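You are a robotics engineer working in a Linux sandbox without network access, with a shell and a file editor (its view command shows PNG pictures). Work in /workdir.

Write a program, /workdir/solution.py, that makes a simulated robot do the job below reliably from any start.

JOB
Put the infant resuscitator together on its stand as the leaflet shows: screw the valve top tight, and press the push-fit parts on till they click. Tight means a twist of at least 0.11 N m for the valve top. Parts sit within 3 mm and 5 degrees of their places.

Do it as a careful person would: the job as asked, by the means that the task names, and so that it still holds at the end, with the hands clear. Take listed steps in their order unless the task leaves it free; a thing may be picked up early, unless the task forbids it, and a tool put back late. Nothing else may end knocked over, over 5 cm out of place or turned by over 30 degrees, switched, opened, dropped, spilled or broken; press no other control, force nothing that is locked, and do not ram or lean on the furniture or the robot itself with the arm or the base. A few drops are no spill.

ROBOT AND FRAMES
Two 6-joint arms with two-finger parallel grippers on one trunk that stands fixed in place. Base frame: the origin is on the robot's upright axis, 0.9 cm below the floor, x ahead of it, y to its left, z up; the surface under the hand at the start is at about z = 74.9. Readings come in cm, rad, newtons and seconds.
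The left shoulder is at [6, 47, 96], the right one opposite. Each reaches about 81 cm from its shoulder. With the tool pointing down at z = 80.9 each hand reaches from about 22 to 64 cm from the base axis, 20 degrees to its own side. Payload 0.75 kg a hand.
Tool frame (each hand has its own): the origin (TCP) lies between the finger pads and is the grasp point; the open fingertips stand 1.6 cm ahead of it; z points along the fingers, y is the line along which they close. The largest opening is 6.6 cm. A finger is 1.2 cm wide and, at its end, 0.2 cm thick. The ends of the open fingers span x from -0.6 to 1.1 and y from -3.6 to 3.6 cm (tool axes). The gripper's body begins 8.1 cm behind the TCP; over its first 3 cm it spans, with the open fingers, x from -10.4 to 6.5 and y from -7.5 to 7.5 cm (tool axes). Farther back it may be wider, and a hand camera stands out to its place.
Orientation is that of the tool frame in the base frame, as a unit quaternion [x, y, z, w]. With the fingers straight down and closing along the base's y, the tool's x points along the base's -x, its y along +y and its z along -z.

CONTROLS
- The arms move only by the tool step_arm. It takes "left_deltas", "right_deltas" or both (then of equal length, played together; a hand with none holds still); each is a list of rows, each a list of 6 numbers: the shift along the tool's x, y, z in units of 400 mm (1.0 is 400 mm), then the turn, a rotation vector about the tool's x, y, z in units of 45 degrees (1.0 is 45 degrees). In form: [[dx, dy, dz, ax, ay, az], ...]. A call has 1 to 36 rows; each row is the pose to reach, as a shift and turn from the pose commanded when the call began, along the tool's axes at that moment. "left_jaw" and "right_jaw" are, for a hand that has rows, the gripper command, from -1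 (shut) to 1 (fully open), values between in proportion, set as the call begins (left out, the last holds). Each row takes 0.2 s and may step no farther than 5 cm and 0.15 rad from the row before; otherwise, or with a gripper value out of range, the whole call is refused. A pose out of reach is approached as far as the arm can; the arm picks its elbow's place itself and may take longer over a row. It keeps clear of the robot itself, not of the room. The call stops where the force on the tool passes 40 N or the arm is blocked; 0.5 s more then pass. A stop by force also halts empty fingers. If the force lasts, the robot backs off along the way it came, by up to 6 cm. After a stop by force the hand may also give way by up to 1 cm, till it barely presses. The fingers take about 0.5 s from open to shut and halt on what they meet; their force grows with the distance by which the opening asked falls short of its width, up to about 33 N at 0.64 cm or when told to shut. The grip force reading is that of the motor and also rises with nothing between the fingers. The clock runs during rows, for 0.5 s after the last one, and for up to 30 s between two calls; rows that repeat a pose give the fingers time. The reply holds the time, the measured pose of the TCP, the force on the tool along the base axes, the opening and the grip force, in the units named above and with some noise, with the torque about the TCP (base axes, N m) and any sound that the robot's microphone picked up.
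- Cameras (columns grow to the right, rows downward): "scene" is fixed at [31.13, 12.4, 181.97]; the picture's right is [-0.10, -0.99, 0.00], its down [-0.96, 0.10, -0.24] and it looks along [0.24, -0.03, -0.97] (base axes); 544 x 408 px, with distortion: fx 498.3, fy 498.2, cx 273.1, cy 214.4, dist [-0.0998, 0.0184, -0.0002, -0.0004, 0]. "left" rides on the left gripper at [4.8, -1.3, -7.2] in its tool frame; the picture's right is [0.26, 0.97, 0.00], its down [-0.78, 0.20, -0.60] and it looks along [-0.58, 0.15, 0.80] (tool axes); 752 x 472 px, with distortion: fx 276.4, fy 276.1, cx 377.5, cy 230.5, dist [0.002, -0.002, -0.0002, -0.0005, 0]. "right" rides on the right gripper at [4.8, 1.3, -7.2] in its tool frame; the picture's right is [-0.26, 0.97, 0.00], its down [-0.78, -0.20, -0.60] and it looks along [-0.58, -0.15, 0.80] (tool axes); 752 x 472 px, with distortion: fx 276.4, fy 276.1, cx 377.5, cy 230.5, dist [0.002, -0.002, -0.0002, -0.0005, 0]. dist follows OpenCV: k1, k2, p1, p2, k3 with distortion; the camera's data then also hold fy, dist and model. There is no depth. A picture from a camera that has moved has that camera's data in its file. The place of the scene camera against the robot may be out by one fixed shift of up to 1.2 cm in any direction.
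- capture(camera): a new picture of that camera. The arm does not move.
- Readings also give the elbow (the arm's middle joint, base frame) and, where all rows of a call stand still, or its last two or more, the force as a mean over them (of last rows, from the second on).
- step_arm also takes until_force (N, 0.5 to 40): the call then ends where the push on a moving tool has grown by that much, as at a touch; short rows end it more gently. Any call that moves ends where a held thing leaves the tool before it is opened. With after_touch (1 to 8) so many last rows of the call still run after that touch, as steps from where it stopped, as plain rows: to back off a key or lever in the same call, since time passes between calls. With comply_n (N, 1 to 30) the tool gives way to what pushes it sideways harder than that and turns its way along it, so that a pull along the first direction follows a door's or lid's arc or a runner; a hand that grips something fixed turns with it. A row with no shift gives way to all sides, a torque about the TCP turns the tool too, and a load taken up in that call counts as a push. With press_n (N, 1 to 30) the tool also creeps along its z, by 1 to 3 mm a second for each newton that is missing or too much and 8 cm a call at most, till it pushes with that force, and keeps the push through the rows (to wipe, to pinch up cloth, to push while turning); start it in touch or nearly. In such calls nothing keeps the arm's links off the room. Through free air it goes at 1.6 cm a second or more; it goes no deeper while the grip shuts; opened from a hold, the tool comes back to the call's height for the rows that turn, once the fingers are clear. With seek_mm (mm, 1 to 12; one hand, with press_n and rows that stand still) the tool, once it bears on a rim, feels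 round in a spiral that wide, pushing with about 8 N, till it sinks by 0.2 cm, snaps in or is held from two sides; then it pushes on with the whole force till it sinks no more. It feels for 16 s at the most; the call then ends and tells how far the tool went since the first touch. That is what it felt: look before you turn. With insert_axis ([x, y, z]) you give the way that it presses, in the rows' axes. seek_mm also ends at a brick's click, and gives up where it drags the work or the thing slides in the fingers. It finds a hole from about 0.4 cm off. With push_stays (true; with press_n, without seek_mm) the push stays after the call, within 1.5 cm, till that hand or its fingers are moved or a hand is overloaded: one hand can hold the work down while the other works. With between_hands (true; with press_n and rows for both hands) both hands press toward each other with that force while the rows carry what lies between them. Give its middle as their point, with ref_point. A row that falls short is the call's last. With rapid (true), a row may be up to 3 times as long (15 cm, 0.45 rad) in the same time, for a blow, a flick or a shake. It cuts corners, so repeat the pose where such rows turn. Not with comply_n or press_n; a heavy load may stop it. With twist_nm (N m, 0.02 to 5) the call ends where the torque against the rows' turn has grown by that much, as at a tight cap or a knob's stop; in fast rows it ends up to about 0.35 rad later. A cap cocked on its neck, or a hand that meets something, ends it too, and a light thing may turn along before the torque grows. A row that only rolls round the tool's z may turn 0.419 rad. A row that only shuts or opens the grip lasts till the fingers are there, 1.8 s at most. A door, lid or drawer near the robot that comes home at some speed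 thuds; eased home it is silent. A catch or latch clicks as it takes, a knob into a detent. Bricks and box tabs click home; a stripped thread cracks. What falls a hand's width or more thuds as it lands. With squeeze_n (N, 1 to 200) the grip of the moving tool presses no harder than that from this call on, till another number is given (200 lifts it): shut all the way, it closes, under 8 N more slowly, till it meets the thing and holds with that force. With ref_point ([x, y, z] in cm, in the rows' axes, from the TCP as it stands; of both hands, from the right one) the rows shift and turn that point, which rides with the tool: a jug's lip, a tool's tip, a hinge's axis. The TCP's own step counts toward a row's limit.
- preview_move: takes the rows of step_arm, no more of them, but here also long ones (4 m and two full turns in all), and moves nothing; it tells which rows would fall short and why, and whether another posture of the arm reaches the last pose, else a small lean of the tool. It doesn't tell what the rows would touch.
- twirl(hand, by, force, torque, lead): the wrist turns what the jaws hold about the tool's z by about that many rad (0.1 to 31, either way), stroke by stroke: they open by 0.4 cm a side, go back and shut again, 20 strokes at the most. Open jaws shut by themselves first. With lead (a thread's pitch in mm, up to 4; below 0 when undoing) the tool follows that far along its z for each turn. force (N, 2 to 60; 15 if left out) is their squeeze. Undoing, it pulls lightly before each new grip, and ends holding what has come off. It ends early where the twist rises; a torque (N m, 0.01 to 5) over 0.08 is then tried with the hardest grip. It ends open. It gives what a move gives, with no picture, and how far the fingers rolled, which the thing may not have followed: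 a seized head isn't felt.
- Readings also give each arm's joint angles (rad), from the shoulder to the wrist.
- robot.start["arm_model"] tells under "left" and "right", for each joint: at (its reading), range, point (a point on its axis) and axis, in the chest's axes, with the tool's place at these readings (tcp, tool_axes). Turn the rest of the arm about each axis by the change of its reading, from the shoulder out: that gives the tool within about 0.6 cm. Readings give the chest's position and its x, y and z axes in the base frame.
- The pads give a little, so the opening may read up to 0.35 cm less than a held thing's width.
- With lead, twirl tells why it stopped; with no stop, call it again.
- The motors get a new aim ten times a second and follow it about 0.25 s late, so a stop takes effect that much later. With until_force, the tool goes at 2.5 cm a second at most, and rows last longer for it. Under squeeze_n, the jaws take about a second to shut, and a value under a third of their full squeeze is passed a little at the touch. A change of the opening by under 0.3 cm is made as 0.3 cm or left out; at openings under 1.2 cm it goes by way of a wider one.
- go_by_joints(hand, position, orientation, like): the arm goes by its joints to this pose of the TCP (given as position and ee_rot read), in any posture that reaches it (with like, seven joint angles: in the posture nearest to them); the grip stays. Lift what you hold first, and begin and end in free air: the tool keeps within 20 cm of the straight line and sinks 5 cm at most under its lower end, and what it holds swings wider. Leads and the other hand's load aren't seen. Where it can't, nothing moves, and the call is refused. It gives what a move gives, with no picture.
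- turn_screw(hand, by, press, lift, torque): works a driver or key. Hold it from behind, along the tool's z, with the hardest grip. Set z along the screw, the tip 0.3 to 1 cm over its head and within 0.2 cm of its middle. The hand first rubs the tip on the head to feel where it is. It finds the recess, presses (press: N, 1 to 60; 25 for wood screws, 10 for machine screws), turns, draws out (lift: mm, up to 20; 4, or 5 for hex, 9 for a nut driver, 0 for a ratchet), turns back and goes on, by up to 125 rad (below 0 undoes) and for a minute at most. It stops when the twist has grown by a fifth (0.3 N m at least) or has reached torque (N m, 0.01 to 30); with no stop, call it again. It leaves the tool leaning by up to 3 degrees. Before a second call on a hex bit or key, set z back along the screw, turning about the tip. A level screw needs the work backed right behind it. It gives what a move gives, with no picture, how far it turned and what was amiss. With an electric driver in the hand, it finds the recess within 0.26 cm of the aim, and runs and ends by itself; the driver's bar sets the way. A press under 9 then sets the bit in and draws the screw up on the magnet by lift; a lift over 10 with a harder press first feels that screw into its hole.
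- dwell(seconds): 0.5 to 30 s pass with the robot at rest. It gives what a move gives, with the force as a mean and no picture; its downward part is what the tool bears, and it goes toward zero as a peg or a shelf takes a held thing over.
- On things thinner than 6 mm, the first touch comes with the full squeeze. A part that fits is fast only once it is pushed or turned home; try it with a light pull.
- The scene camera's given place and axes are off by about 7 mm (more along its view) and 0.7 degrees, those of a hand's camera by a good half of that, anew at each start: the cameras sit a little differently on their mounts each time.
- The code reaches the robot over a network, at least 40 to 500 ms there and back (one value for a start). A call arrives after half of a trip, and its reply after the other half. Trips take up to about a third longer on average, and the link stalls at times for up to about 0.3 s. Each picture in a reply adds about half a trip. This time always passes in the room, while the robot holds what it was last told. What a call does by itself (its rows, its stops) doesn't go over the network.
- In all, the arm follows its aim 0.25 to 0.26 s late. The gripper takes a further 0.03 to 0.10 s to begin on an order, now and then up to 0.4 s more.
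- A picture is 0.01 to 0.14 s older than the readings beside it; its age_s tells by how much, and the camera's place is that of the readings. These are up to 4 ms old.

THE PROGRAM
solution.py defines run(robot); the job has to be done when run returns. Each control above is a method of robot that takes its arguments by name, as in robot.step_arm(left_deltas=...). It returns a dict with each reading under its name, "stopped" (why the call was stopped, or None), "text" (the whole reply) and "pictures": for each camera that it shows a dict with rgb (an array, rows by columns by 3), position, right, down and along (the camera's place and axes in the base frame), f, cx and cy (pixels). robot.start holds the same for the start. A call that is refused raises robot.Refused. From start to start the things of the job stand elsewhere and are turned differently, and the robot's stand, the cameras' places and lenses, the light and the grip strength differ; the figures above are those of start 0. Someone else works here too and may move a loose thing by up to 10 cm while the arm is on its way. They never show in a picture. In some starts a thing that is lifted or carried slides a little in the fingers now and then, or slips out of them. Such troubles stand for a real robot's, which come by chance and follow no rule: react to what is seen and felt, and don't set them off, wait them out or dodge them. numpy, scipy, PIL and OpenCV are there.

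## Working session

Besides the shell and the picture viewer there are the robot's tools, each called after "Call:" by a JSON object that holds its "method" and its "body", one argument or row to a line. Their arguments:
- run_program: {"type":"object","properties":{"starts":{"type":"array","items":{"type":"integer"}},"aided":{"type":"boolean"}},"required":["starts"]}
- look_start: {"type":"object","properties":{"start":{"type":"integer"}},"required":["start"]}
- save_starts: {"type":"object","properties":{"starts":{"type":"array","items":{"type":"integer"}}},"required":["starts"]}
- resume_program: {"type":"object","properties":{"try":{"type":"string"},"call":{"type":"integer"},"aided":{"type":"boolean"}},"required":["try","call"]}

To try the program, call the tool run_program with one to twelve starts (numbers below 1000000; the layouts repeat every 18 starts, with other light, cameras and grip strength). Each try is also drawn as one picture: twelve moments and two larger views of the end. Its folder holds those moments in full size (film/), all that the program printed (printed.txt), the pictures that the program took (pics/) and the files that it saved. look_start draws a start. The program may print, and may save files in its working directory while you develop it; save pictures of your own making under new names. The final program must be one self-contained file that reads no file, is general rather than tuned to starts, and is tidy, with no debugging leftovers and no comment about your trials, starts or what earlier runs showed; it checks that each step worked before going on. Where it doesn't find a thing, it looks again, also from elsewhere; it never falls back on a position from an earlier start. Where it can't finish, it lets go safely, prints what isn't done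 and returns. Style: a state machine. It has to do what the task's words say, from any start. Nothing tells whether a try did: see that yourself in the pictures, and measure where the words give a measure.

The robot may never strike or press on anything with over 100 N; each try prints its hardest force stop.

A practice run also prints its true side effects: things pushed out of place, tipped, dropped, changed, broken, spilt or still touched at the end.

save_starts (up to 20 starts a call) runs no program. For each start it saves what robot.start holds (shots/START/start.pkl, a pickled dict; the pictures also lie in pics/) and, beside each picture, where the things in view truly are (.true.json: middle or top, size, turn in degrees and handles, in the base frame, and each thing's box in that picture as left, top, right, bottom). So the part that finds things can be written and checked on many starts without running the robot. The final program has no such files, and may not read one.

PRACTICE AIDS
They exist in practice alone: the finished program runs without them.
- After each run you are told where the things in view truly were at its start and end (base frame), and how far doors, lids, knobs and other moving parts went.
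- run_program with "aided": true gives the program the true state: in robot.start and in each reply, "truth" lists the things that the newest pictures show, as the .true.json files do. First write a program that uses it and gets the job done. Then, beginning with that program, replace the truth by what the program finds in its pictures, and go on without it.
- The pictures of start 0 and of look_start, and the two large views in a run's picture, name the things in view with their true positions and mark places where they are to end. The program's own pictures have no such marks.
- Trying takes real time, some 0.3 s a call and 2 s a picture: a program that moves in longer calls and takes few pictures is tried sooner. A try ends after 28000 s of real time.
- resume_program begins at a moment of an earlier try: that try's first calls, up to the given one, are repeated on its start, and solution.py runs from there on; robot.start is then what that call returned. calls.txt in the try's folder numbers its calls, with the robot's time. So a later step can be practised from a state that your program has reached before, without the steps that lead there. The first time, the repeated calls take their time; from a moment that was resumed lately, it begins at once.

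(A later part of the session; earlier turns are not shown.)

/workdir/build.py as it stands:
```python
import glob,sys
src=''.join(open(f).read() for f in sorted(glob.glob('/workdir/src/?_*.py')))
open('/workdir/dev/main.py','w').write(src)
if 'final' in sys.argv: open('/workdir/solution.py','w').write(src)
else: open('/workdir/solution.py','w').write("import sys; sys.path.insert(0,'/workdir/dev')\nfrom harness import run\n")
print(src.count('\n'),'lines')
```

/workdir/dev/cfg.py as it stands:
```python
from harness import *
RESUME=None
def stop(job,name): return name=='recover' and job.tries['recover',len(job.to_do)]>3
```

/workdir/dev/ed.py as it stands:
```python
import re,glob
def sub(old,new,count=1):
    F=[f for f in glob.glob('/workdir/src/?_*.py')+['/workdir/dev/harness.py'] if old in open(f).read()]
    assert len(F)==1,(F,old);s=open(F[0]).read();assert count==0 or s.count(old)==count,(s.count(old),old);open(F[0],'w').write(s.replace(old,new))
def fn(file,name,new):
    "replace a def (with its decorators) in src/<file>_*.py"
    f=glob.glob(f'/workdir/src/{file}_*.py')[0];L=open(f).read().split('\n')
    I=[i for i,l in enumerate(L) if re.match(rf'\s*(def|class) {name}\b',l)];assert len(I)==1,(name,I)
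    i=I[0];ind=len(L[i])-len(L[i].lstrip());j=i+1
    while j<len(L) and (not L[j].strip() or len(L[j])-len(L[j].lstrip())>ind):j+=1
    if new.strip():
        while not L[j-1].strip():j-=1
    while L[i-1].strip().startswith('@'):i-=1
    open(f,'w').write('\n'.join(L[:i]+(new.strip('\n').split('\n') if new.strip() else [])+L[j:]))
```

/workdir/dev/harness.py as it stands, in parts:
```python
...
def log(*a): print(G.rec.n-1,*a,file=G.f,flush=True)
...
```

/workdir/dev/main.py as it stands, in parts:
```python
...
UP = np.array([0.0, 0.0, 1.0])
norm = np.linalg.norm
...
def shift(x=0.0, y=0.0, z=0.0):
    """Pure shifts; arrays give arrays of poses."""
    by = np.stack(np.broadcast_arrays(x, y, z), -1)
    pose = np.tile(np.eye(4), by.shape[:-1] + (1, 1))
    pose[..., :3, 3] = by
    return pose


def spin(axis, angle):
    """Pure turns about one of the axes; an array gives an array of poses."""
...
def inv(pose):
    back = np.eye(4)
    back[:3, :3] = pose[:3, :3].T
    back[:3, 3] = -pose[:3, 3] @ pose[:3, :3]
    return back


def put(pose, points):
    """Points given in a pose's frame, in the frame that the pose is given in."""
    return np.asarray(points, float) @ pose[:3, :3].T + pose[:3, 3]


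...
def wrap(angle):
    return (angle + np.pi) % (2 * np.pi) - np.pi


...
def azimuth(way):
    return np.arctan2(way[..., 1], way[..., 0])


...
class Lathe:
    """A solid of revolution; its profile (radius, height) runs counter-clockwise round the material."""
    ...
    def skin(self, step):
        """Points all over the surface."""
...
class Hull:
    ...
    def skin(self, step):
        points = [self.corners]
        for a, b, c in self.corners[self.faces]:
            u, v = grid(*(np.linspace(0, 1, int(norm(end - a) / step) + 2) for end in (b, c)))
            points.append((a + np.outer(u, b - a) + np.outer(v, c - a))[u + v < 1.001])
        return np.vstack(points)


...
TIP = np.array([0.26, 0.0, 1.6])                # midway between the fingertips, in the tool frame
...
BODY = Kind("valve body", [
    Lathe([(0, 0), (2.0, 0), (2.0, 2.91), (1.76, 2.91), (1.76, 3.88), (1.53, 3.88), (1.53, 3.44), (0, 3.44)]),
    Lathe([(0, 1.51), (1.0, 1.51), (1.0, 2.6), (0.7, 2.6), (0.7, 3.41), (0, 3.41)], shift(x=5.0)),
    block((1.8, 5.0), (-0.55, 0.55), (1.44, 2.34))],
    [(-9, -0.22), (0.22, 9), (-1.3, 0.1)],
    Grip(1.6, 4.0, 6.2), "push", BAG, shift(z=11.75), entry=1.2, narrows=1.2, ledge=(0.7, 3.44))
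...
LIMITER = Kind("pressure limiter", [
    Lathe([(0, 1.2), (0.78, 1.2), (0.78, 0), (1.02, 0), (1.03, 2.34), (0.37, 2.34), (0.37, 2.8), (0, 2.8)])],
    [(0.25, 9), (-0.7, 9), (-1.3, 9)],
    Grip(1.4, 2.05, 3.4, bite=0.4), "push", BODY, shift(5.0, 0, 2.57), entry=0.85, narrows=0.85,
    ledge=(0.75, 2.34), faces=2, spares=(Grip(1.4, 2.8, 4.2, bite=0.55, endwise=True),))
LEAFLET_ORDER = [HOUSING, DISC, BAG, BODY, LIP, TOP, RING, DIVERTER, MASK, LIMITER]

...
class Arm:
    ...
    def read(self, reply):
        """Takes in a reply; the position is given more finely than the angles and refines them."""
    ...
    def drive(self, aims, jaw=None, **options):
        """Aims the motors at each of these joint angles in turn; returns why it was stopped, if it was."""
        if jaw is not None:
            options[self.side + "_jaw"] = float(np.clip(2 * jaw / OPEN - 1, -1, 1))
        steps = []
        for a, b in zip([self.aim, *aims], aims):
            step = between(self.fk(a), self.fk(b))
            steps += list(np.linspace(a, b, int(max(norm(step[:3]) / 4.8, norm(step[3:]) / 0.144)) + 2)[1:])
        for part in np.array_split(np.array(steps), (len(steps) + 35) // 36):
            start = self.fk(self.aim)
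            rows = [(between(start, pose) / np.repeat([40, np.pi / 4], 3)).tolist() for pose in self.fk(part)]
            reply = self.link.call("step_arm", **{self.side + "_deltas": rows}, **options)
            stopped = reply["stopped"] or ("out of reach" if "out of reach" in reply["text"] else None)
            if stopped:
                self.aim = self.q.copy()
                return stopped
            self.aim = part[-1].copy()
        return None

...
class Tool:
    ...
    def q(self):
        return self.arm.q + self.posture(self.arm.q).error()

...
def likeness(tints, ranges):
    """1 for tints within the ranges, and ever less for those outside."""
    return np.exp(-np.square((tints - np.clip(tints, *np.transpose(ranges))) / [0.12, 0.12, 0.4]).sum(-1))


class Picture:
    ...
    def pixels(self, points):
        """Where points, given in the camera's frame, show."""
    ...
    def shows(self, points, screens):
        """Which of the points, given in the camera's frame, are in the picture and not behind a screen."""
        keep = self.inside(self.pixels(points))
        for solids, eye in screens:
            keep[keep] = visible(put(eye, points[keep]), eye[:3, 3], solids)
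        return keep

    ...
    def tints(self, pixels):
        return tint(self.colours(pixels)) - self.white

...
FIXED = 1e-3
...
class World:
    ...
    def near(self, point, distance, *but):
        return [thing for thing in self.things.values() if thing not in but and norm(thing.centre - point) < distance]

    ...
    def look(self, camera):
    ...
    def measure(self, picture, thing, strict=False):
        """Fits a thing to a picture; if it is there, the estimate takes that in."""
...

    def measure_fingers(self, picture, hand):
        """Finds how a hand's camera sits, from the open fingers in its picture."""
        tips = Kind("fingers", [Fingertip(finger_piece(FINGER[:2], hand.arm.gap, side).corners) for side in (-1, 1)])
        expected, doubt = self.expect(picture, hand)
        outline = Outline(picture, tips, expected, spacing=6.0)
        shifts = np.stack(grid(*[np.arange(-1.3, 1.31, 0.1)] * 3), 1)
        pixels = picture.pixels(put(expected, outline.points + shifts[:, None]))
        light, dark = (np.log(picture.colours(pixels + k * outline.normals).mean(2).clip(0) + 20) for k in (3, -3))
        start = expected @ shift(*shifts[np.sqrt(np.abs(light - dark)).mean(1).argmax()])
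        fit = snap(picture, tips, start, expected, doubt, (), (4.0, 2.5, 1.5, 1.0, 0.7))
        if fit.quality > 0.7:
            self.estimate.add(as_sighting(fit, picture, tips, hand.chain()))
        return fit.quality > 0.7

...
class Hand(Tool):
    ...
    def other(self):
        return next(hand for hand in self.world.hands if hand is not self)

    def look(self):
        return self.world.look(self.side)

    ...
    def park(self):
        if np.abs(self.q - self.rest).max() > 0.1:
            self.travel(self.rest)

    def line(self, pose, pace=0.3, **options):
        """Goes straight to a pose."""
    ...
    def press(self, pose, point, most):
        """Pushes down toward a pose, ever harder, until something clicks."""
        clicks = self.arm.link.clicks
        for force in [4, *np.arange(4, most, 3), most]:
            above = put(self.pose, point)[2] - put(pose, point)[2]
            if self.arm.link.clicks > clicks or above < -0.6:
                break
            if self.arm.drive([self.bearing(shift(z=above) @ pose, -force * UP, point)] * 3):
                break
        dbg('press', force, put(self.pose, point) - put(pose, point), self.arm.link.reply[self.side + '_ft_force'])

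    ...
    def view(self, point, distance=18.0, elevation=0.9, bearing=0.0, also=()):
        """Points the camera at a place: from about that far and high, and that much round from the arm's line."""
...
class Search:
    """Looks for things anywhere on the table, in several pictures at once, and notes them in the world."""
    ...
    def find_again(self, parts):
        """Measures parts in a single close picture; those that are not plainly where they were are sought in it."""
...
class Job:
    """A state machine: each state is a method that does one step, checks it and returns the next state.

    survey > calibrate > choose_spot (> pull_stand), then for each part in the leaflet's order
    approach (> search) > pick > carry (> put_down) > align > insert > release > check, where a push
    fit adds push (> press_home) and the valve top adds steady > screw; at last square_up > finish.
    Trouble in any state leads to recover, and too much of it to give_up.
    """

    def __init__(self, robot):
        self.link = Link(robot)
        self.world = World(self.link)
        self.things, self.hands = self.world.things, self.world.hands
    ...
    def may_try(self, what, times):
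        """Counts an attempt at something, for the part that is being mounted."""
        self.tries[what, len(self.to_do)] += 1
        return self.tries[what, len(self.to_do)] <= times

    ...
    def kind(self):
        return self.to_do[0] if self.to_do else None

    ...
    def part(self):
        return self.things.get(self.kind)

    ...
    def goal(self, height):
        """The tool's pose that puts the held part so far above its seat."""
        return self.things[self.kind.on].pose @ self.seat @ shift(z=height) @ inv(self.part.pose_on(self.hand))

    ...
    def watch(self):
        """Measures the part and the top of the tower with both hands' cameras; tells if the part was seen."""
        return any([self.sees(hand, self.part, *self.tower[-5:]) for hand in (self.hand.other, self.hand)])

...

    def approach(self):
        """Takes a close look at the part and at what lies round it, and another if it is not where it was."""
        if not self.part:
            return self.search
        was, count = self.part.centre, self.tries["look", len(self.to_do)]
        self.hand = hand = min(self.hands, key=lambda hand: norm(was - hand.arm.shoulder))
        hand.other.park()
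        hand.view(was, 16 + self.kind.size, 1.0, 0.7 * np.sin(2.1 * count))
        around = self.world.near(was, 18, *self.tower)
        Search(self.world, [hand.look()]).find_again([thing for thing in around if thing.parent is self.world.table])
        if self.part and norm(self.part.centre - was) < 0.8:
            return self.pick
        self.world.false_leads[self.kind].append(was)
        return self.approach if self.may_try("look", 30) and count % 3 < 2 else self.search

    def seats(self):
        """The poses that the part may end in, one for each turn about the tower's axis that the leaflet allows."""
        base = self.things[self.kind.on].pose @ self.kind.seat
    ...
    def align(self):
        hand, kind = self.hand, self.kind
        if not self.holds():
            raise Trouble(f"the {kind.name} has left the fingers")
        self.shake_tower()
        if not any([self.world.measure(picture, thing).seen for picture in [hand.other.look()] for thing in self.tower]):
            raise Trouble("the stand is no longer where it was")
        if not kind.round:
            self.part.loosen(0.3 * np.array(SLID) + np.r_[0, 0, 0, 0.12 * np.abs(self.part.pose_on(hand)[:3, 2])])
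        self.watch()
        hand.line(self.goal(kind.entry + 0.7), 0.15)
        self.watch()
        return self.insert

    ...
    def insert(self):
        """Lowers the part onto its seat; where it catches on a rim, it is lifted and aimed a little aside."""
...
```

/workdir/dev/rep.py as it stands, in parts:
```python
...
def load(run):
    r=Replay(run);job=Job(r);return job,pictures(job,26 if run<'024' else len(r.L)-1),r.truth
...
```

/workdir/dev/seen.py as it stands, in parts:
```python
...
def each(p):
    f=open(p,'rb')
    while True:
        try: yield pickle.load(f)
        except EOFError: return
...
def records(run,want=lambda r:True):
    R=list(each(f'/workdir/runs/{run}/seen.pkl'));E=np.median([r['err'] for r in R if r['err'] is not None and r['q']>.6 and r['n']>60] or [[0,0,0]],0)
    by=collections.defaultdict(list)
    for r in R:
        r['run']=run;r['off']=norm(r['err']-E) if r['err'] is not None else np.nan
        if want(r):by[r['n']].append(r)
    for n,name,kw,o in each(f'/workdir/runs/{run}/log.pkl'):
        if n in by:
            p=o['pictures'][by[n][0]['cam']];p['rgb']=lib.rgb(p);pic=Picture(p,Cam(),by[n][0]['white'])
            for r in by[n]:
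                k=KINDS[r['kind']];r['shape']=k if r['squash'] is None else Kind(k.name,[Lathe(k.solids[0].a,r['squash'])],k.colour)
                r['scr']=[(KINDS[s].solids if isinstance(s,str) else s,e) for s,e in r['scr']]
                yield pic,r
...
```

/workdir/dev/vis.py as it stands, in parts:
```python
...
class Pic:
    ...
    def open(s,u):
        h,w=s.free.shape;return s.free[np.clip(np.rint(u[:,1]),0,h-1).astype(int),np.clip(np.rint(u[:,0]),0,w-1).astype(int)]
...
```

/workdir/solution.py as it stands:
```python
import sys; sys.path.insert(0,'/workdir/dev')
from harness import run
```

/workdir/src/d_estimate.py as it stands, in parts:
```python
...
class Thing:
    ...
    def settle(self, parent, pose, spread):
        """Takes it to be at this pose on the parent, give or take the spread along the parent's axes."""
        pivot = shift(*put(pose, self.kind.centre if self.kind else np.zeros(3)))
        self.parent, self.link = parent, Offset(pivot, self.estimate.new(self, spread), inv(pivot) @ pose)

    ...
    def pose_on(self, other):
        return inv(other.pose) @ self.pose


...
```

```bash
cd /workdir; sed -n '/^class Thing/,/^class Tool/p' src/d_estimate.py; cat > /tmp/e.py <<'EOF'
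import sys;sys.path.insert(0,'/workdir/dev')
from ed import *
sub('''LEAFLET_ORDER = [''','''LIMITER_KNOB = Lathe([(0, 2.45), (0.28, 2.45), (0.28, 2.72), (0, 2.72)]).skin(0.08)
END_FOR_END = shift(z=2.34) @ spin(X, np.pi)    # leaves the limiter's barrel where it is
LEAFLET_ORDER = [''')
sub('''    def measure_fingers(''','''    def mind_knob(self, picture, part):
        """The limiter's ends have much the same edges, so the knob's colour decides; tells if they were mixed up."""
        if part.kind is not LIMITER:
            return False
        pose, screens = inv(picture.pose) @ part.pose, self.screens(picture, part)
        votes = []
        for this, that in itertools.permutations([pose, pose @ END_FOR_END]):
            points = put(this, LIMITER_KNOB)
            stands_out = picture.shows(points, screens) & picture.shows(3 * points, [(LIMITER.solids, inv(that))])
            votes.append(np.mean(stands_out * (likeness(picture.tints(picture.pixels(points)[None]), LIMITER.colour) - 0.5)))
        mixed_up = votes[1] > votes[0] + 0.1
        if mixed_up:
            part.settle(part.parent, part.pose_on(part.parent) @ END_FOR_END, [0.1, 0.1, 0.1, 0.05, 0.05, FIXED])
        dbg('knob', *votes)
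        return mixed_up

    def measure_fingers(''')
fn('h','approach','''    def approach(self):
        """Takes a close look at the part and at what lies round it, and another if it is not where it was."""
        if not self.part:
            return self.search
        was, axis, count = self.part.centre, self.part.pose[:3, 2], self.tries["look", len(self.to_do)]
        self.hand = hand = min(self.hands, key=lambda hand: norm(was - hand.arm.shoulder))
        hand.other.park()
        broadside = wrap(2 * (azimuth(axis) - azimuth(was - hand.arm.shoulder)) + np.pi) / 2
        hand.view(was, 16 + self.kind.size, 1.0, 0.7 * np.sin(2.1 * count) + 0.8 * broadside * (self.kind is LIMITER))
        picture, around = hand.look(), self.world.near(was, 18, *self.tower)
        Search(self.world, [picture]).find_again([thing for thing in around if thing.parent is self.world.table])
        if self.part and norm(self.part.centre - was) < 0.8:
            self.world.mind_knob(picture, self.part)
            return self.pick
        self.world.false_leads[self.kind].append(was)
        return self.approach if self.may_try("look", 30) and count % 3 < 2 else self.search
''')
sub('''        self.watch()
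        hand.line(self.goal(kind.entry + 0.7), 0.15)''','''        self.watch()
        if self.world.mind_knob(picture, self.part) and self.may_try("turn round", 3):
            return self.carry
        hand.line(self.goal(kind.entry + 0.7), 0.15)''')
sub('''        if not any([self.world.measure(picture, thing).seen for picture in [hand.other.look()] for thing in self.tower]):''','''        picture = hand.other.look()
        if not any([self.world.measure(picture, thing).seen for thing in self.tower]):''')
EOF
python /tmp/e.py; python build.py; awk '/STATE steady/{p=1} p' runs/029_start47/log.txt | grep -E "STATE|dbg|!!|jaw|PRINT" | head -75 | cut -c1-210
```

```text
class Thing:
    """Something with an estimated pose on a parent: the table, a tool or another thing."""

    def __init__(self, estimate, kind, parent, pose, spread):
        self.estimate, self.kind = estimate, kind
        self.settle(parent, pose, spread)

    def settle(self, parent, pose, spread):
        """Takes it to be at this pose on the parent, give or take the spread along the parent's axes."""
        pivot = shift(*put(pose, self.kind.centre if self.kind else np.zeros(3)))
        self.parent, self.link = parent, Offset(pivot, self.estimate.new(self, spread), inv(pivot) @ pose)

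    def loosen(self, spread, parent=None):
        """It may have moved by about so much, and may now ride on something else."""
        parent = parent or self.parent
        self.settle(parent, self.pose_on(parent), spread)

    def chain(self):
        return (self.parent.chain() if self.parent else ()) + (self.link,)

    @property
    def pose(self):
        return locate(self.chain())[0]

    @property
    def centre(self):
        return put(self.pose, self.kind.centre)

    def pose_on(self, other):
        return inv(other.pose) @ self.pose


class Tool:
2265 lines
435 STATE steady valve top t 855 cpu 108
438    dbg press 6 [ 0.03 -0.07  0.43] [-0.4, -0.5, 8.3]
440    jaw right (6.4,) gap 6.44 force 0.0
440 STATE hold_body valve top t 862 cpu 108
448    jaw left (0, 6) gap 3.86 force 8.1
449    jaw left (0, 200.0) gap 3.82 force 31.8
449 STATE screw valve top t 890 cpu 109
450    jaw right (6.4,) gap 6.44 force 0.0
463    jaw right (0, 6) gap 4.33 force 7.6
464    jaw right (0, 20) gap 4.21 force 19.2
464    dbg stroke [ 0.03 -0.03  0.55] 0.0 valve top [42.2, -5.0, 96.9] yaw -43 tilt 0 valve body [40.4, -5.9, 92.9] yaw -152 tilt 0
479    dbg tight 1.5 0.63 0.55
490    dbg tight 1.8 0.73 0.55
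513    dbg tight 2.7 0.46 0.55
524    dbg tight 3.0 0.21 0.55
535    dbg tight 3.3 0.37 0.55
547    dbg tight 3.9 0.33 0.55
558    dbg tight 4.2 0.34 0.55
569    dbg tight 4.5 1.48 0.55
570   !! ['stopped in row 4 (right hand): the arm was blocked (hand on the other arm); the commanded pose is now the measured one']
570 STATE screw valve top t 1047 cpu 110
571    jaw right (6.4,) gap 6.32 force 0.1
574   !! MOVED lip valve [42.2, -5.0, 95.6] [41.6, -4.2, 95.6] 3
584    jaw right (0, 6) gap 4.45 force 6.4
585    jaw right (0, 20) gap 4.41 force 18.3
585    dbg stroke [-0.02 -0.03  0.51] 0.0 valve top [41.6, -4.2, 96.8] yaw 114 tilt 3 valve body [40.1, -5.6, 93.0] yaw -141 tilt 3
603 STATE screw valve top t 1104 cpu 111
604    jaw right (6.4,) gap 6.44 force 0.1
614    jaw right (0, 6) gap 4.37 force 6.3
615    jaw right (0, 20) gap 4.33 force 18.3
615    dbg stroke [-0.01 -0.01  0.34] 0.0 valve top [41.8, -4.1, 96.7] yaw 161 tilt 3 valve body [40.3, -5.5, 93.0] yaw -141 tilt 3
633 STATE screw valve top t 1157 cpu 112
634    jaw right (6.4,) gap 6.4 force 0.0
647    jaw right (0, 6) gap 2.18 force 7.7
648    jaw right (0, 20) gap 2.15 force 19.2
648    dbg stroke [-0.01 -0.01  0.22] 0.0 valve top [41.8, -4.1, 96.6] yaw -145 tilt 3 valve body [40.3, -5.5, 93.0] yaw -141 tilt 3
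648 PRINT screw: the fingers missed the valve top
648 STATE recover valve top t 1193 cpu 113
651    jaw left (5.21,) gap 5.19 force 0.2
655    jaw right (3.65,) gap 3.63 force 0.6
663 STATE check valve top t 1250 cpu 114
667    dbg CHECK valve top True False [-0.02 -0.01  0.22] 0.16 0.0 valve top [42.2, -4.9, 96.5] yaw -145 tilt 0
667 STATE hold_body valve top t 1258 cpu 114
685    jaw left (0, 6) gap 3.9 force 7.2
686    jaw left (0, 200.0) gap 3.86 force 30.7
686 STATE screw valve top t 1310 cpu 115
687    jaw right (6.4,) gap 6.59 force 0.1
694    jaw right (0, 6) gap 4.41 force 6.8
695    jaw right (0, 20) gap 4.37 force 18.2
695    dbg stroke [ 0.02 -0.01  0.17] 0.0 valve top [42.2, -5.2, 96.5] yaw -143 tilt 1 valve body [40.7, -6.5, 92.9] yaw -139 tilt 1
719    dbg tight 4.2 0.22 0.17
719 STATE let_go valve top t 1361 cpu 116
722    jaw left (5.4,) gap 5.34 force 0.2
723 STATE release valve top t 1370 cpu 116
725    jaw right (6.4,) gap 6.44 force 0.0
726 STATE check valve top t 1377 cpu 116
728    dbg CHECK valve top True True [-0.05 -0.02  0.02] 0.77 0.0 valve top [42.2, -5.0, 96.4] yaw -20 tilt 0
728 STATE approach membrane ring t 1377 cpu 117
733 STATE pick membrane ring t 1402 cpu 118
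733    dbg hold right 1.24 15.0 0.0 [ 0.11  0.53  1.9   0.    0.46 -0.01]
750   !! ['stopped in row 1 (right hand): the force on the tool passed its limit at 40 N (the readings are from after the stop); the commanded pose is now the measured one']
751    jaw right (0, 6) gap 0.59 force 7.4
752    jaw right (0, 200.0) gap 0.55 force 33.1
755 STATE carry membrane ring t 1432 cpu 119
757 STATE align membrane ring t 1448 cpu 120
764 STATE insert membrane ring t 1452 cpu 121
769    dbg lower 1 [-0.15  0.32  4.56] 0.51 4.6
770    dbg lower 0 [-0.14  0.14  4.19] 0.47 4.2
775    dbg lower 1 [-0.09  0.34  4.24] 0.47 2.7
776    dbg lower 0 [-0.16  0.29  4.1 ] 0.47 4.0
781    dbg lower 1 [-0.12  0.4   4.27] 0.47 1.8
782    dbg lower 2 [-0.01  0.31  4.39] 0.47 3.0
783    dbg lower 3 [-0.16  0.18  4.34] 0.47 3.7
786    dbg seen [-0.15  0.21  4.29] 1.89
787 STATE align membrane ring t 1484 cpu 122
```

```bash
cd /workdir; cat dev/cl.py; awk '$1>=440 && $1<=466' runs/029_start47/log.txt | cut -c1-200 | grep -E "line|STATE"; ls runs/029_start47/film; grep -E "^(47[0-9]|48[0-9]|56[0-9]) " runs/029_start47/calls.txt | head -5
```

```text
from harness import *
for run in ['026_start%d'%s for s in (36,37,38,39,40,43,44)]:
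    for f in sorted(glob.glob(f'/workdir/runs/{run}/ck/*_screw.pkl'))[1:]:
        job,_,_=pickle.load(open(f,'rb'));h=job.hand;o=h.other
        C,R=o.balls(o.q,o.arm.gap);best=(99,)
        for roll in np.arange(-2.75,2.75,.1):
            q=h.q.copy();q[5]=roll;c,r=h.balls(q,6.4);D=norm(c[:,None]-C,axis=2)-r[:,None]-R;D[r<2]+=5*(R<2)
            i,j=np.unravel_index(D.argmin(),D.shape)
            if D.min()<best[0]:best=(round(D.min(),1),round(roll,1),put(inv(h.arm.fk(q)),c[i]),put(inv(o.pose),C[j]))
        print(run[-2:],f[-14:-10],h.side,*best,'lean',np.round(np.degrees(np.pi-lean(h.pose))),np.round(np.degrees(np.pi-lean(o.pose))),'x up',round(o.pose[2,0],1))
440 STATE hold_body valve top t 862 cpu 108
444    line left miss [ 0.06  0.08 -0.07] q [-0.62  0.88  1.36 -1.82  1.26 -0.87] dq [ 1.4 -1.3  4.2 -1.2 -1.9  6.8] lean 90
446    line left miss [ 0.04  0.06 -0.03] q [-0.66  0.91  1.3  -1.84  1.21 -0.9 ] dq [ 1.  -1.7  3.1  0.2 -2.   3.4] lean 90
447    line left miss [ 0.02  0.02 -0.14] q [-0.66  0.91  1.3  -1.84  1.21 -0.9 ] dq [-0.   0.9  2.8 -2.4 -1.7  3.1] lean 90
449 STATE screw valve top t 890 cpu 109
455    line right miss [0.02 0.1  0.25] q [ 0.86  0.76  0.71  0.    1.66 -2.79] dq [  0.8  -9.6   9.4   0.5 -11.7  -1.5] lean 0
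456    line right miss [-0.02  0.04  0.19] q [ 0.86  0.77  0.7   0.    1.66 -2.79] dq [ 0.  -3.8  0.7  2.  -1.1 -1.5] lean 0
457    line right miss [ 0.09 -0.05  0.17] q [ 0.86  0.77  0.7  -0.    1.67 -2.79] dq [ 0.   0.7 -6.8 -4.6  4.7 -1.5] lean 0
458    line right miss [-0.   -0.12 -0.45] q [ 0.86  0.78  0.71 -0.    1.66 -2.79] dq [ 0.   3.   9.4 -3.7 -4.1  2.4] lean 0
00_0s.png
01_45s.png
02_147s.png
03_240s.png
04_378s.png
05_591s.png
06_906s.png
07_1117s.png
08_1378s.png
09_1697s.png
10_2086s.png
11_2467s.png
470 937.8 s dwell
471 938.8 s dwell
472 939.9 s dwell
473 940.9 s dwell
474 942.0 s dwell
```

```bash
cd /workdir/dev; sed -i "s/^for run in .*/for run in ['029_start%d'%s for s in (45,46,47,48,49,50,51,52,53,55,58,60)]:/; s/_screw.pkl'))\[1:\]/_screw.pkl'))[1:2]/" cl.py; python cl.py; cd ..; python - <<'EOF'
import cv2,numpy as np
a=[cv2.imread('runs/029_start47/film/'+n) for n in('06_906s.png','07_1117s.png')]
print(a[0].shape)
cv2.imwrite('view/a.png',np.hstack([cv2.resize((255*(x/255.)**.55).astype(np.uint8)[100:400,100:450],None,fx=2.2,fy=2.2,interpolation=cv2.INTER_CUBIC) for x in a]))
EOF
for s in 45 46 47 48 49 50 51 52 53 55 58 60; do echo $s $(grep "dbg tight" runs/029_start$s/log.txt | cut -d' ' -f1,7-); done
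```

```text
45 0455 right 2.1 -1.1 [ -8.5   0.  -12.3] [ -8.5  -0.  -12.3] lean 1.0 100.0 x up -1.0
46 0461 left 1.3 1.6 [ -8.5  -0.  -12.3] [ -8.5  -0.  -12.3] lean 0.0 95.0 x up -1.0
47 0570 right -0.2 1.0 [-1.19  5.02 -4.6 ] [ 5.3 -1.4 -7.8] lean 1.0 89.0 x up 1.0
48 0662 left 1.2 0.2 [-1.19 -5.02 -4.6 ] [ 5.3  1.4 -7.8] lean 1.0 90.0 x up 1.0
49 0534 right 1.8 -0.9 [ -8.5   0.  -12.3] [ -8.5   0.  -12.3] lean 0.0 99.0 x up -1.0
50 0450 left 1.0 1.5 [ -8.5  -0.  -12.3] [ -8.5   0.  -12.3] lean 0.0 96.0 x up -1.0
51 0469 right 1.1 -1.3 [ -8.5   0.  -12.3] [ -8.5   0.  -12.3] lean 1.0 95.0 x up -1.0
52 0551 right 2.3 -1.0 [ -8.5   0.  -12.3] [ -8.5   0.  -12.3] lean 0.0 100.0 x up -1.0
53 0486 right 1.1 1.4 [-1.19  5.03 -4.6 ] [ 5.3 -1.4 -7.8] lean 1.0 91.0 x up 1.0
55 0525 right 2.1 -1.1 [ -8.5   0.  -12.3] [ -8.5  -0.  -12.3] lean 0.0 100.0 x up -1.0
58 0454 right 1.6 1.5 [ 0.78  4.48 -2.7 ] [ 5.3 -1.4 -7.8] lean 1.0 90.0 x up 1.0
60 0526 right 2.4 -0.9 [ -8.5   0.  -12.3] [ -8.5   0.  -12.3] lean 1.0 100.0 x up -1.0
(400, 640, 3)
45 537 2.7 0.22 0.21
46 551 2.7 0.22 0.14
47 479 1.5 0.63 0.55 490 1.8 0.73 0.55 513 2.7 0.46 0.55 524 3.0 0.21 0.55 535 3.3 0.37 0.55 547 3.9 0.33 0.55 558 4.2 0.34 0.55 569 4.5 1.48 0.55 719 4.2 0.22 0.17
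48 749 2.7 0.27 0.12
49 620 2.7 0.32 0.19
50 536 2.7 0.28 0.16
51 551 2.7 0.24 0.08
52 640 2.7 0.17 0.22
53 576 2.7 0.23 0.17
55 615 2.7 0.19 0.16
58 578 3.0 0.24 0.16
60 616 2.7 0.22 0.17
```

View /workdir/view/a.png

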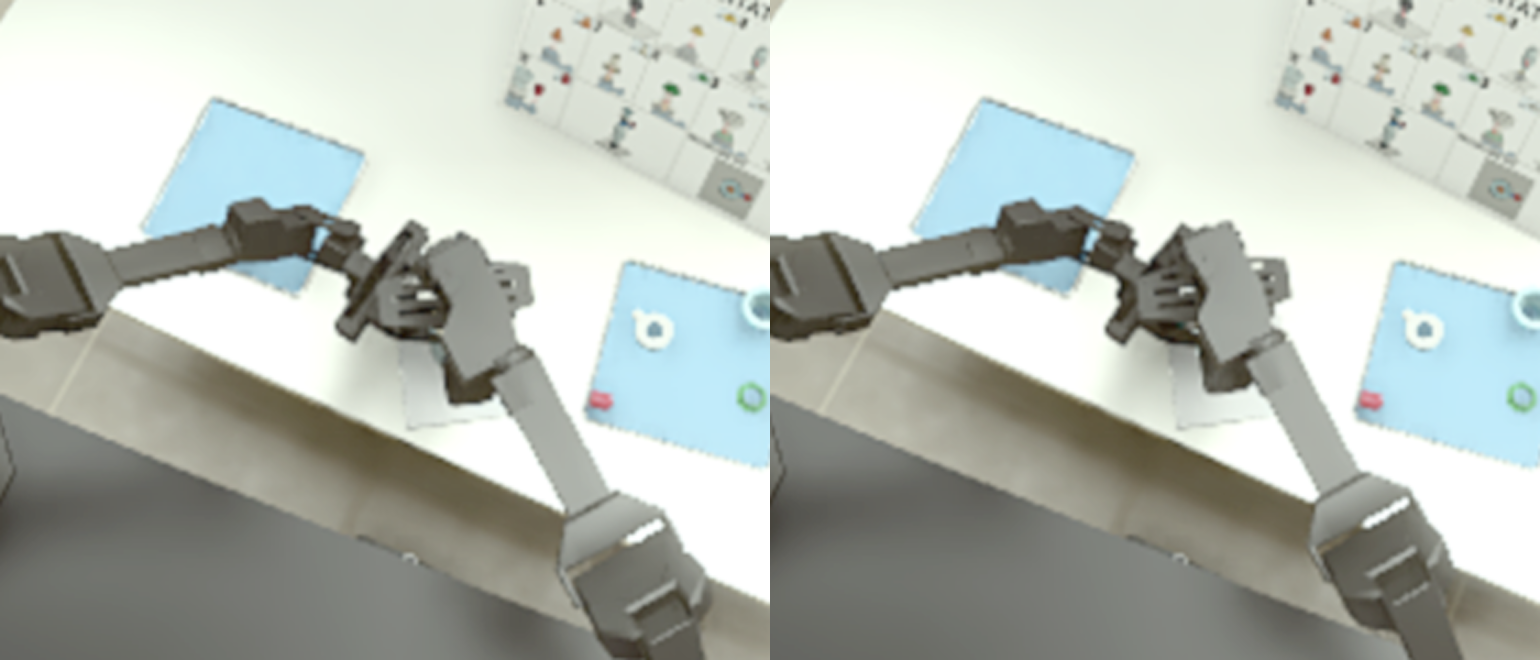

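```bash
cd /workdir/dev; cat > /tmp/a.py <<'EOF'
import sys;sys.path.insert(0,'/workdir/dev')
from harness import *
from seen import each
run=sys.argv[1];a,b=int(sys.argv[2]),int(sys.argv[3])
job,_,_=pickle.load(open(sorted(glob.glob(f'/workdir/runs/{run}/ck/*_screw.pkl'))[1],'rb'));h=job.hand;o=h.other;B=job.things[BODY].pose
for n,name,kw,r in each(f'/workdir/runs/{run}/log.pkl'):
    if a<=n<=b and name=='step_arm':
        for x in job.link.arms:x.read(r)
        print(n,'roll %.2f'%h.q[5],'tip',put(h.pose,TIP*UP)-B[:3,3],'F',r[h.side+'_ft_force'],'T',r[h.side+'_torque'],'| helper',put(o.pose,TIP)-B[:3,3],r[o.side+'_ft_force'],r[o.side+'_torque'],'x to helper %.0f'%np.degrees(wrap(azimuth(h.pose[:3,0])-azimuth(-o.pose[:3,2]))))
print(o.pose[:3,2])
EOF
python /tmp/a.py 029_start47 458 605 | cut -c1-200
```

```text
458 roll -2.79 tip [-0.01 -0.15  3.43] F [5.2, 4.7, 4.0] T [-0.31, 0.1, -0.03] | helper [-0.13 -0.56  1.48] [-2.9, 2.5, 2.0] [-0.19, 0.07, -0.13] x to helper -49
459 roll -2.79 tip [ 0.01 -0.13  3.21] F [-0.7, -2.0, 2.1] T [-0.29, 0.11, 0.05] | helper [-0.13 -0.56  1.48] [-2.7, 4.1, 2.9] [-0.16, 0.04, -0.06] x to helper -49
460 roll -2.79 tip [-0.13 -0.1   2.64] F [3.8, 5.3, 3.4] T [-0.22, 0.06, -0.01] | helper [-0.13 -0.56  1.48] [-3.2, 2.8, 2.7] [-0.17, 0.05, -0.1] x to helper -49
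461 roll -2.79 tip [-0.08 -0.09  2.54] F [-13.8, -14.4, -4.2] T [0.3, -0.13, -0.02] | helper [-0.13 -0.56  1.48] [-2.6, 2.5, 1.4] [-0.17, 0.0, -0.13] x to helper -49
462 roll -2.79 tip [ 0.01 -0.13  2.56] F [-15.3, -15.4, -2.5] T [0.26, -0.14, 0.02] | helper [-0.12 -0.55  1.48] [-3.7, 3.5, 2.4] [-0.15, 0.0, -0.12] x to helper -49
463 roll -2.79 tip [ 0.01 -0.    2.4 ] F [8.8, 10.4, 7.4] T [-0.27, 0.16, -0.03] | helper [-0.14 -0.57  1.48] [-3.2, 3.8, 2.7] [-0.23, 0.08, -0.09] x to helper -49
464 roll -2.79 tip [ 0.03 -0.02  2.37] F [0.7, 1.3, 2.9] T [-0.14, -0.05, 0.01] | helper [-0.12 -0.57  1.5 ] [-2.9, 2.1, 2.9] [-0.01, -0.08, -0.16] x to helper -49
465 roll -2.50 tip [ 0.05 -0.04  2.35] F [-3.4, -4.1, 5.7] T [0.07, -0.07, 0.04] | helper [-0.12 -0.55  1.48] [-3.1, 3.6, 3.1] [0.1, -0.09, 0.01] x to helper -65
466 roll -2.19 tip [ 0.11 -0.03  2.36] F [8.9, 9.9, 13.2] T [-0.26, 0.22, 0.06] | helper [-0.1  -0.54  1.48] [-3.3, 3.0, 2.7] [-0.24, 0.06, 0.0] x to helper -83
467 roll -1.89 tip [ 0.06 -0.09  2.39] F [4.5, 4.5, 8.4] T [-0.22, 0.29, 0.07] | helper [-0.11 -0.54  1.48] [-2.8, 3.5, 3.0] [0.12, -0.05, 0.03] x to helper -100
468 roll -1.59 tip [ 0.1  -0.08  2.34] F [-12.7, -15.0, 1.0] T [0.34, -0.21, 0.03] | helper [-0.06 -0.5   1.48] [-3.1, 3.0, 3.6] [0.06, -0.05, 0.05] x to helper -117
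469 roll -1.36 tip [-0.1   0.06  2.3 ] F [10.0, 10.5, 12.5] T [-0.29, 0.25, 0.74] | helper [-0.16 -0.55  1.47] [-2.5, 3.9, 2.5] [0.23, -0.05, -0.48] x to helper -130
480 roll -1.08 tip [-0.45  0.5   2.29] F [9.7, 11.2, 12.4] T [-0.51, 0.21, 0.93] | helper [-0.5  -0.75  1.49] [-1.0, 1.8, 3.3] [0.0, 0.08, -0.96] x to helper -145
491 roll -0.71 tip [-0.49  0.53  2.34] F [5.4, 8.0, 8.2] T [-0.32, 0.01, 0.2] | helper [-0.68 -0.91  1.45] [-8.5, 5.6, 3.5] [-0.28, 0.18, -0.25] x to helper -166
497 roll -0.41 tip [-0.49  0.49  2.32] F [-12.2, -11.0, -0.2] T [0.27, -0.34, 0.19] | helper [-0.7  -0.92  1.43] [-8.6, 4.3, 1.7] [-0.29, 0.08, -0.4] x to helper 177
503 roll -0.15 tip [-0.56  0.43  2.31] F [-10.2, -10.4, 2.8] T [0.22, 0.14, 0.59] | helper [-0.74 -0.93  1.39] [-9.0, 5.6, 1.5] [-0.64, -0.13, -0.39] x to helper 162
514 roll 0.18 tip [-0.52  0.5   2.31] F [0.9, 2.2, 4.6] T [0.34, 0.39, 0.31] | helper [-0.69 -0.87  1.36] [-9.5, 5.4, 3.4] [-0.32, -0.27, -0.14] x to helper 143
525 roll 0.45 tip [-0.56  0.51  2.3 ] F [-5.7, -4.5, 3.1] T [0.49, 0.46, 0.6] | helper [-0.73 -0.86  1.36] [-7.7, 5.7, 2.1] [-0.66, -0.27, -0.32] x to helper 128
536 roll 0.81 tip [-0.48  0.56  2.29] F [-1.1, 1.7, 4.7] T [0.1, 0.24, 0.11] | helper [-0.69 -0.84  1.36] [-8.1, 4.9, 2.9] [-0.15, -0.32, -0.34] x to helper 107
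537 roll 1.07 tip [-0.4   0.58  2.25] F [-11.9, -10.8, 0.0] T [0.71, -0.39, 0.35] | helper [-0.59 -0.81  1.35] [-7.3, 4.5, 1.8] [-0.12, -0.26, -0.46] x to helper 92
548 roll 1.38 tip [0.13 0.15 2.25] F [12.3, 13.7, 11.8] T [-0.39, 0.09, 0.36] | helper [-0.69 -0.89  1.39] [-6.9, 4.5, 1.8] [-0.3, -0.2, -0.37] x to helper 74
559 roll 1.55 tip [ 0.24 -0.14  2.21] F [3.0, -1.1, 7.2] T [0.07, -0.18, 1.53] | helper [-0.75 -0.85  1.35] [-6.5, 5.3, 2.4] [0.14, -0.16, -0.97] x to helper 64
570 roll 1.60 tip [-0.   -0.11  2.2 ] F [-8.7, -11.1, -4.1] T [0.37, 0.1, 0.13] | helper [-0.97 -0.71  1.35] [-4.1, 4.9, 1.1] [0.1, -0.09, -0.2] x to helper 62
571 roll 1.58 tip [-0.05 -0.17  2.32] F [6.6, 7.2, 7.1] T [-0.52, 0.34, 0.31] | helper [-0.37 -0.38  1.38] [-2.7, 4.9, 0.6] [-0.22, 0.2, -0.34] x to helper 62
572 roll -0.71 tip [ 0.36 -0.04  3.41] F [12.9, 14.4, 4.1] T [-0.25, 0.16, 0.02] | helper [-0.77 -0.71  1.38] [-2.1, 1.4, -0.2] [-0.17, -0.08, -0.06] x to helper -167
573 roll -2.78 tip [0.33 0.09 3.75] F [-10.7, -10.6, -6.4] T [0.25, -0.16, -0.05] | helper [-0.85 -0.76  1.38] [-1.9, 1.2, 0.8] [0.1, -0.17, -0.13] x to helper -47
576 roll -2.78 tip [-0.39  0.98  5.43] F [19.4, 19.8, 4.4] T [-0.31, 0.13, 0.04] | helper [-0.85 -0.76  1.38] [-1.5, 1.8, 0.8] [-0.09, -0.08, -0.11] x to helper -46
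577 roll -2.77 tip [-0.51  0.87  4.75] F [-5.0, -6.8, -0.4] T [0.27, -0.13, -0.02] | helper [-0.85 -0.76  1.38] [-1.1, 0.6, 0.2] [-0.11, -0.08, -0.09] x to helper -47
578 roll -2.77 tip [-0.37  0.89  4.86] F [-14.3, -15.1, -5.5] T [0.14, -0.29, -0.04] | helper [-0.85 -0.76  1.38] [-2.4, 1.4, 0.9] [-0.1, -0.06, -0.1] x to helper -47
579 roll -2.79 tip [-0.45  0.61  4.2 ] F [-0.3, 0.8, 2.2] T [-0.12, -0.03, -0.05] | helper [-0.85 -0.76  1.38] [-1.4, 1.6, 1.0] [-0.1, -0.08, -0.07] x to helper -47
580 roll -2.79 tip [-0.5   0.55  4.25] F [-14.4, -16.4, -5.6] T [0.14, -0.3, -0.04] | helper [-0.85 -0.76  1.38] [-1.1, 2.0, 0.7] [-0.09, -0.07, -0.13] x to helper -47
581 roll -2.79 tip [-0.4   0.83  4.3 ] F [5.6, 6.7, 4.5] T [-0.23, 0.16, 0.02] | helper [-0.85 -0.76  1.38] [-1.5, 2.0, 0.5] [-0.04, -0.11, -0.09] x to helper -46
582 roll -2.79 tip [-0.63  0.6   3.87] F [9.4, 11.2, 4.0] T [-0.27, 0.1, 0.02] | helper [-0.85 -0.76  1.38] [-1.1, 1.5, 1.5] [-0.12, -0.08, -0.09] x to helper -46
583 roll -2.79 tip [-0.51  0.78  4.09] F [-9.1, -10.0, -1.7] T [-0.06, -0.08, -0.02] | helper [-0.85 -0.76  1.38] [-1.4, 1.4, 0.0] [-0.05, -0.07, -0.11] x to helper -46
584 roll -2.79 tip [-0.51  0.83  4.11] F [2.2, 3.7, 4.2] T [-0.21, 0.2, -0.03] | helper [-0.85 -0.76  1.38] [-1.8, 2.0, -0.3] [-0.1, -0.07, -0.06] x to helper -46
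585 roll -2.79 tip [-0.5   0.84  4.11] F [2.8, 3.2, 4.0] T [-0.24, 0.22, 0.02] | helper [-0.84 -0.76  1.38] [-2.2, 1.3, 0.3] [-0.08, -0.05, -0.1] x to helper -46
586 roll -2.50 tip [-0.41  0.88  4.06] F [10.9, 13.0, 11.8] T [-0.52, 0.07, 0.08] | helper [-0.74 -0.71  1.39] [-1.4, 1.6, -0.5] [-0.21, 0.01, -0.22] x to helper -63
587 roll -2.20 tip [-0.38  0.85  4.08] F [12.2, 13.1, 11.3] T [-0.48, 0.08, 0.08] | helper [-0.74 -0.71  1.39] [-1.9, 0.9, -0.2] [-0.3, 0.09, -0.12] x to helper -81
588 roll -1.90 tip [-0.28  0.84  4.1 ] F [4.8, 4.9, 7.0] T [-0.21, -0.05, 0.04] | helper [-0.67 -0.65  1.38] [-1.1, 1.1, 0.7] [-0.02, -0.06, -0.12] x to helper -98
589 roll -1.60 tip [-0.27  0.84  4.1 ] F [12.5, 13.4, 11.9] T [-0.4, 0.05, 0.09] | helper [-0.65 -0.64  1.38] [-1.6, 1.9, -0.3] [-0.27, 0.13, -0.09] x to helper -115
590 roll -1.30 tip [-0.26  0.79  4.09] F [-3.2, -3.0, 4.7] T [0.01, -0.29, -0.01] | helper [-0.58 -0.6   1.39] [-1.1, 1.2, 0.2] [-0.15, 0.04, -0.12] x to helper -132
591 roll -1.00 tip [-0.27  0.79  4.11] F [-8.8, -8.6, 0.1] T [0.13, -0.39, 0.0] | helper [-0.57 -0.6   1.39] [-0.8, 1.4, 1.8] [0.09, -0.06, -0.06] x to helper -150
592 roll -0.70 tip [-0.3   0.78  4.07] F [6.0, 7.3, 7.7] T [-0.25, -0.08, 0.11] | helper [-0.54 -0.59  1.42] [-0.2, 1.2, -1.1] [-0.22, 0.1, -0.12] x to helper -167
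593 roll -0.40 tip [-0.3   0.8   4.01] F [3.0, 3.8, 6.2] T [-0.22, -0.28, 0.02] | helper [-0.5  -0.59  1.38] [-0.4, 1.0, 0.7] [-0.16, 0.17, -0.12] x to helper 176
594 roll -0.10 tip [-0.34  0.81  3.99] F [-6.6, -6.5, -0.1] T [-0.16, -0.34, 0.04] | helper [-0.49 -0.59  1.39] [-0.4, 2.0, -0.1] [0.09, -0.02, -0.21] x to helper 159
595 roll 0.20 tip [-0.4   0.81  3.97] F [-7.9, -8.0, -0.1] T [-0.09, -0.45, 0.04] | helper [-0.5  -0.6   1.39] [-1.3, 0.5, 1.7] [0.13, -0.05, -0.17] x to helper 142
596 roll 0.50 tip [-0.44  0.86  3.96] F [12.4, 13.9, 11.3] T [-0.58, -0.04, 0.03] | helper [-0.51 -0.6   1.39] [-1.4, 1.1, 0.4] [-0.11, 0.1, -0.13] x to helper 125
597 roll 0.80 tip [-0.5   0.92  3.93] F [3.4, 2.6, 5.6] T [-0.07, -0.19, 0.02] | helper [-0.53 -0.61  1.39] [-1.5, 1.1, 1.5] [0.22, -0.1, 0.05] x to helper 108
598 roll 1.11 tip [-0.52  0.97  3.92] F [11.9, 13.7, 11.5] T [-0.45, 0.26, 0.07] | helper [-0.54 -0.6   1.38] [-0.6, 1.3, 0.8] [-0.1, 0.02, -0.1] x to helper 90
599 roll 1.40 tip [-0.55  0.99  3.9 ] F [-12.8, -13.7, 0.2] T [0.46, -0.38, 0.03] | helper [-0.6  -0.64  1.38] [-1.8, 1.4, 0.4] [0.04, -0.07, 0.02] x to helper 73
600 roll 1.70 tip [-0.52  1.06  3.9 ] F [-13.6, -15.2, -0.1] T [0.49, -0.32, 0.02] | helper [-0.59 -0.64  1.38] [-0.7, 0.5, 0.7] [0.02, -0.07, -0.09] x to helper 56
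601 roll 2.00 tip [-0.5   1.08  3.89] F [10.3, 12.9, 7.8] T [-0.1, 0.02, 0.07] | helper [-0.63 -0.66  1.38] [-1.2, -0.1, 0.4] [-0.2, 0.08, -0.12] x to helper 39
602 roll 2.30 tip [-0.49  1.08  3.92] F [-1.2, 0.4, 1.0] T [0.25, -0.42, 0.02] | helper [-0.65 -0.67  1.38] [-1.3, 0.5, 1.0] [0.14, -0.12, -0.1] x to helper 22
603 roll 2.60 tip [-0.46  1.04  3.88] F [10.9, 13.3, 11.5] T [-0.41, -0.1, 0.06] | helper [-0.69 -0.72  1.38] [-1.1, 0.5, -0.3] [-0.31, 0.09, -0.17] x to helper 5
604 roll 2.60 tip [-0.41  0.89  3.78] F [2.8, 4.3, 4.4] T [-0.08, -0.12, 0.0] | helper [-0.69 -0.72  1.38] [-0.7, 2.1, 0.1] [0.21, -0.12, 0.11] x to helper 4
605 roll -0.20 tip [-0.26  0.92  4.14] F [10.3, 10.5, 3.0] T [-0.17, 0.2, 0.01] | helper [-0.69 -0.72  1.38] [-1.7, 0.4, 0.7] [0.1, -0.12, 0.08] x to helper 165
[-0.24 -0.97 -0.01]
```

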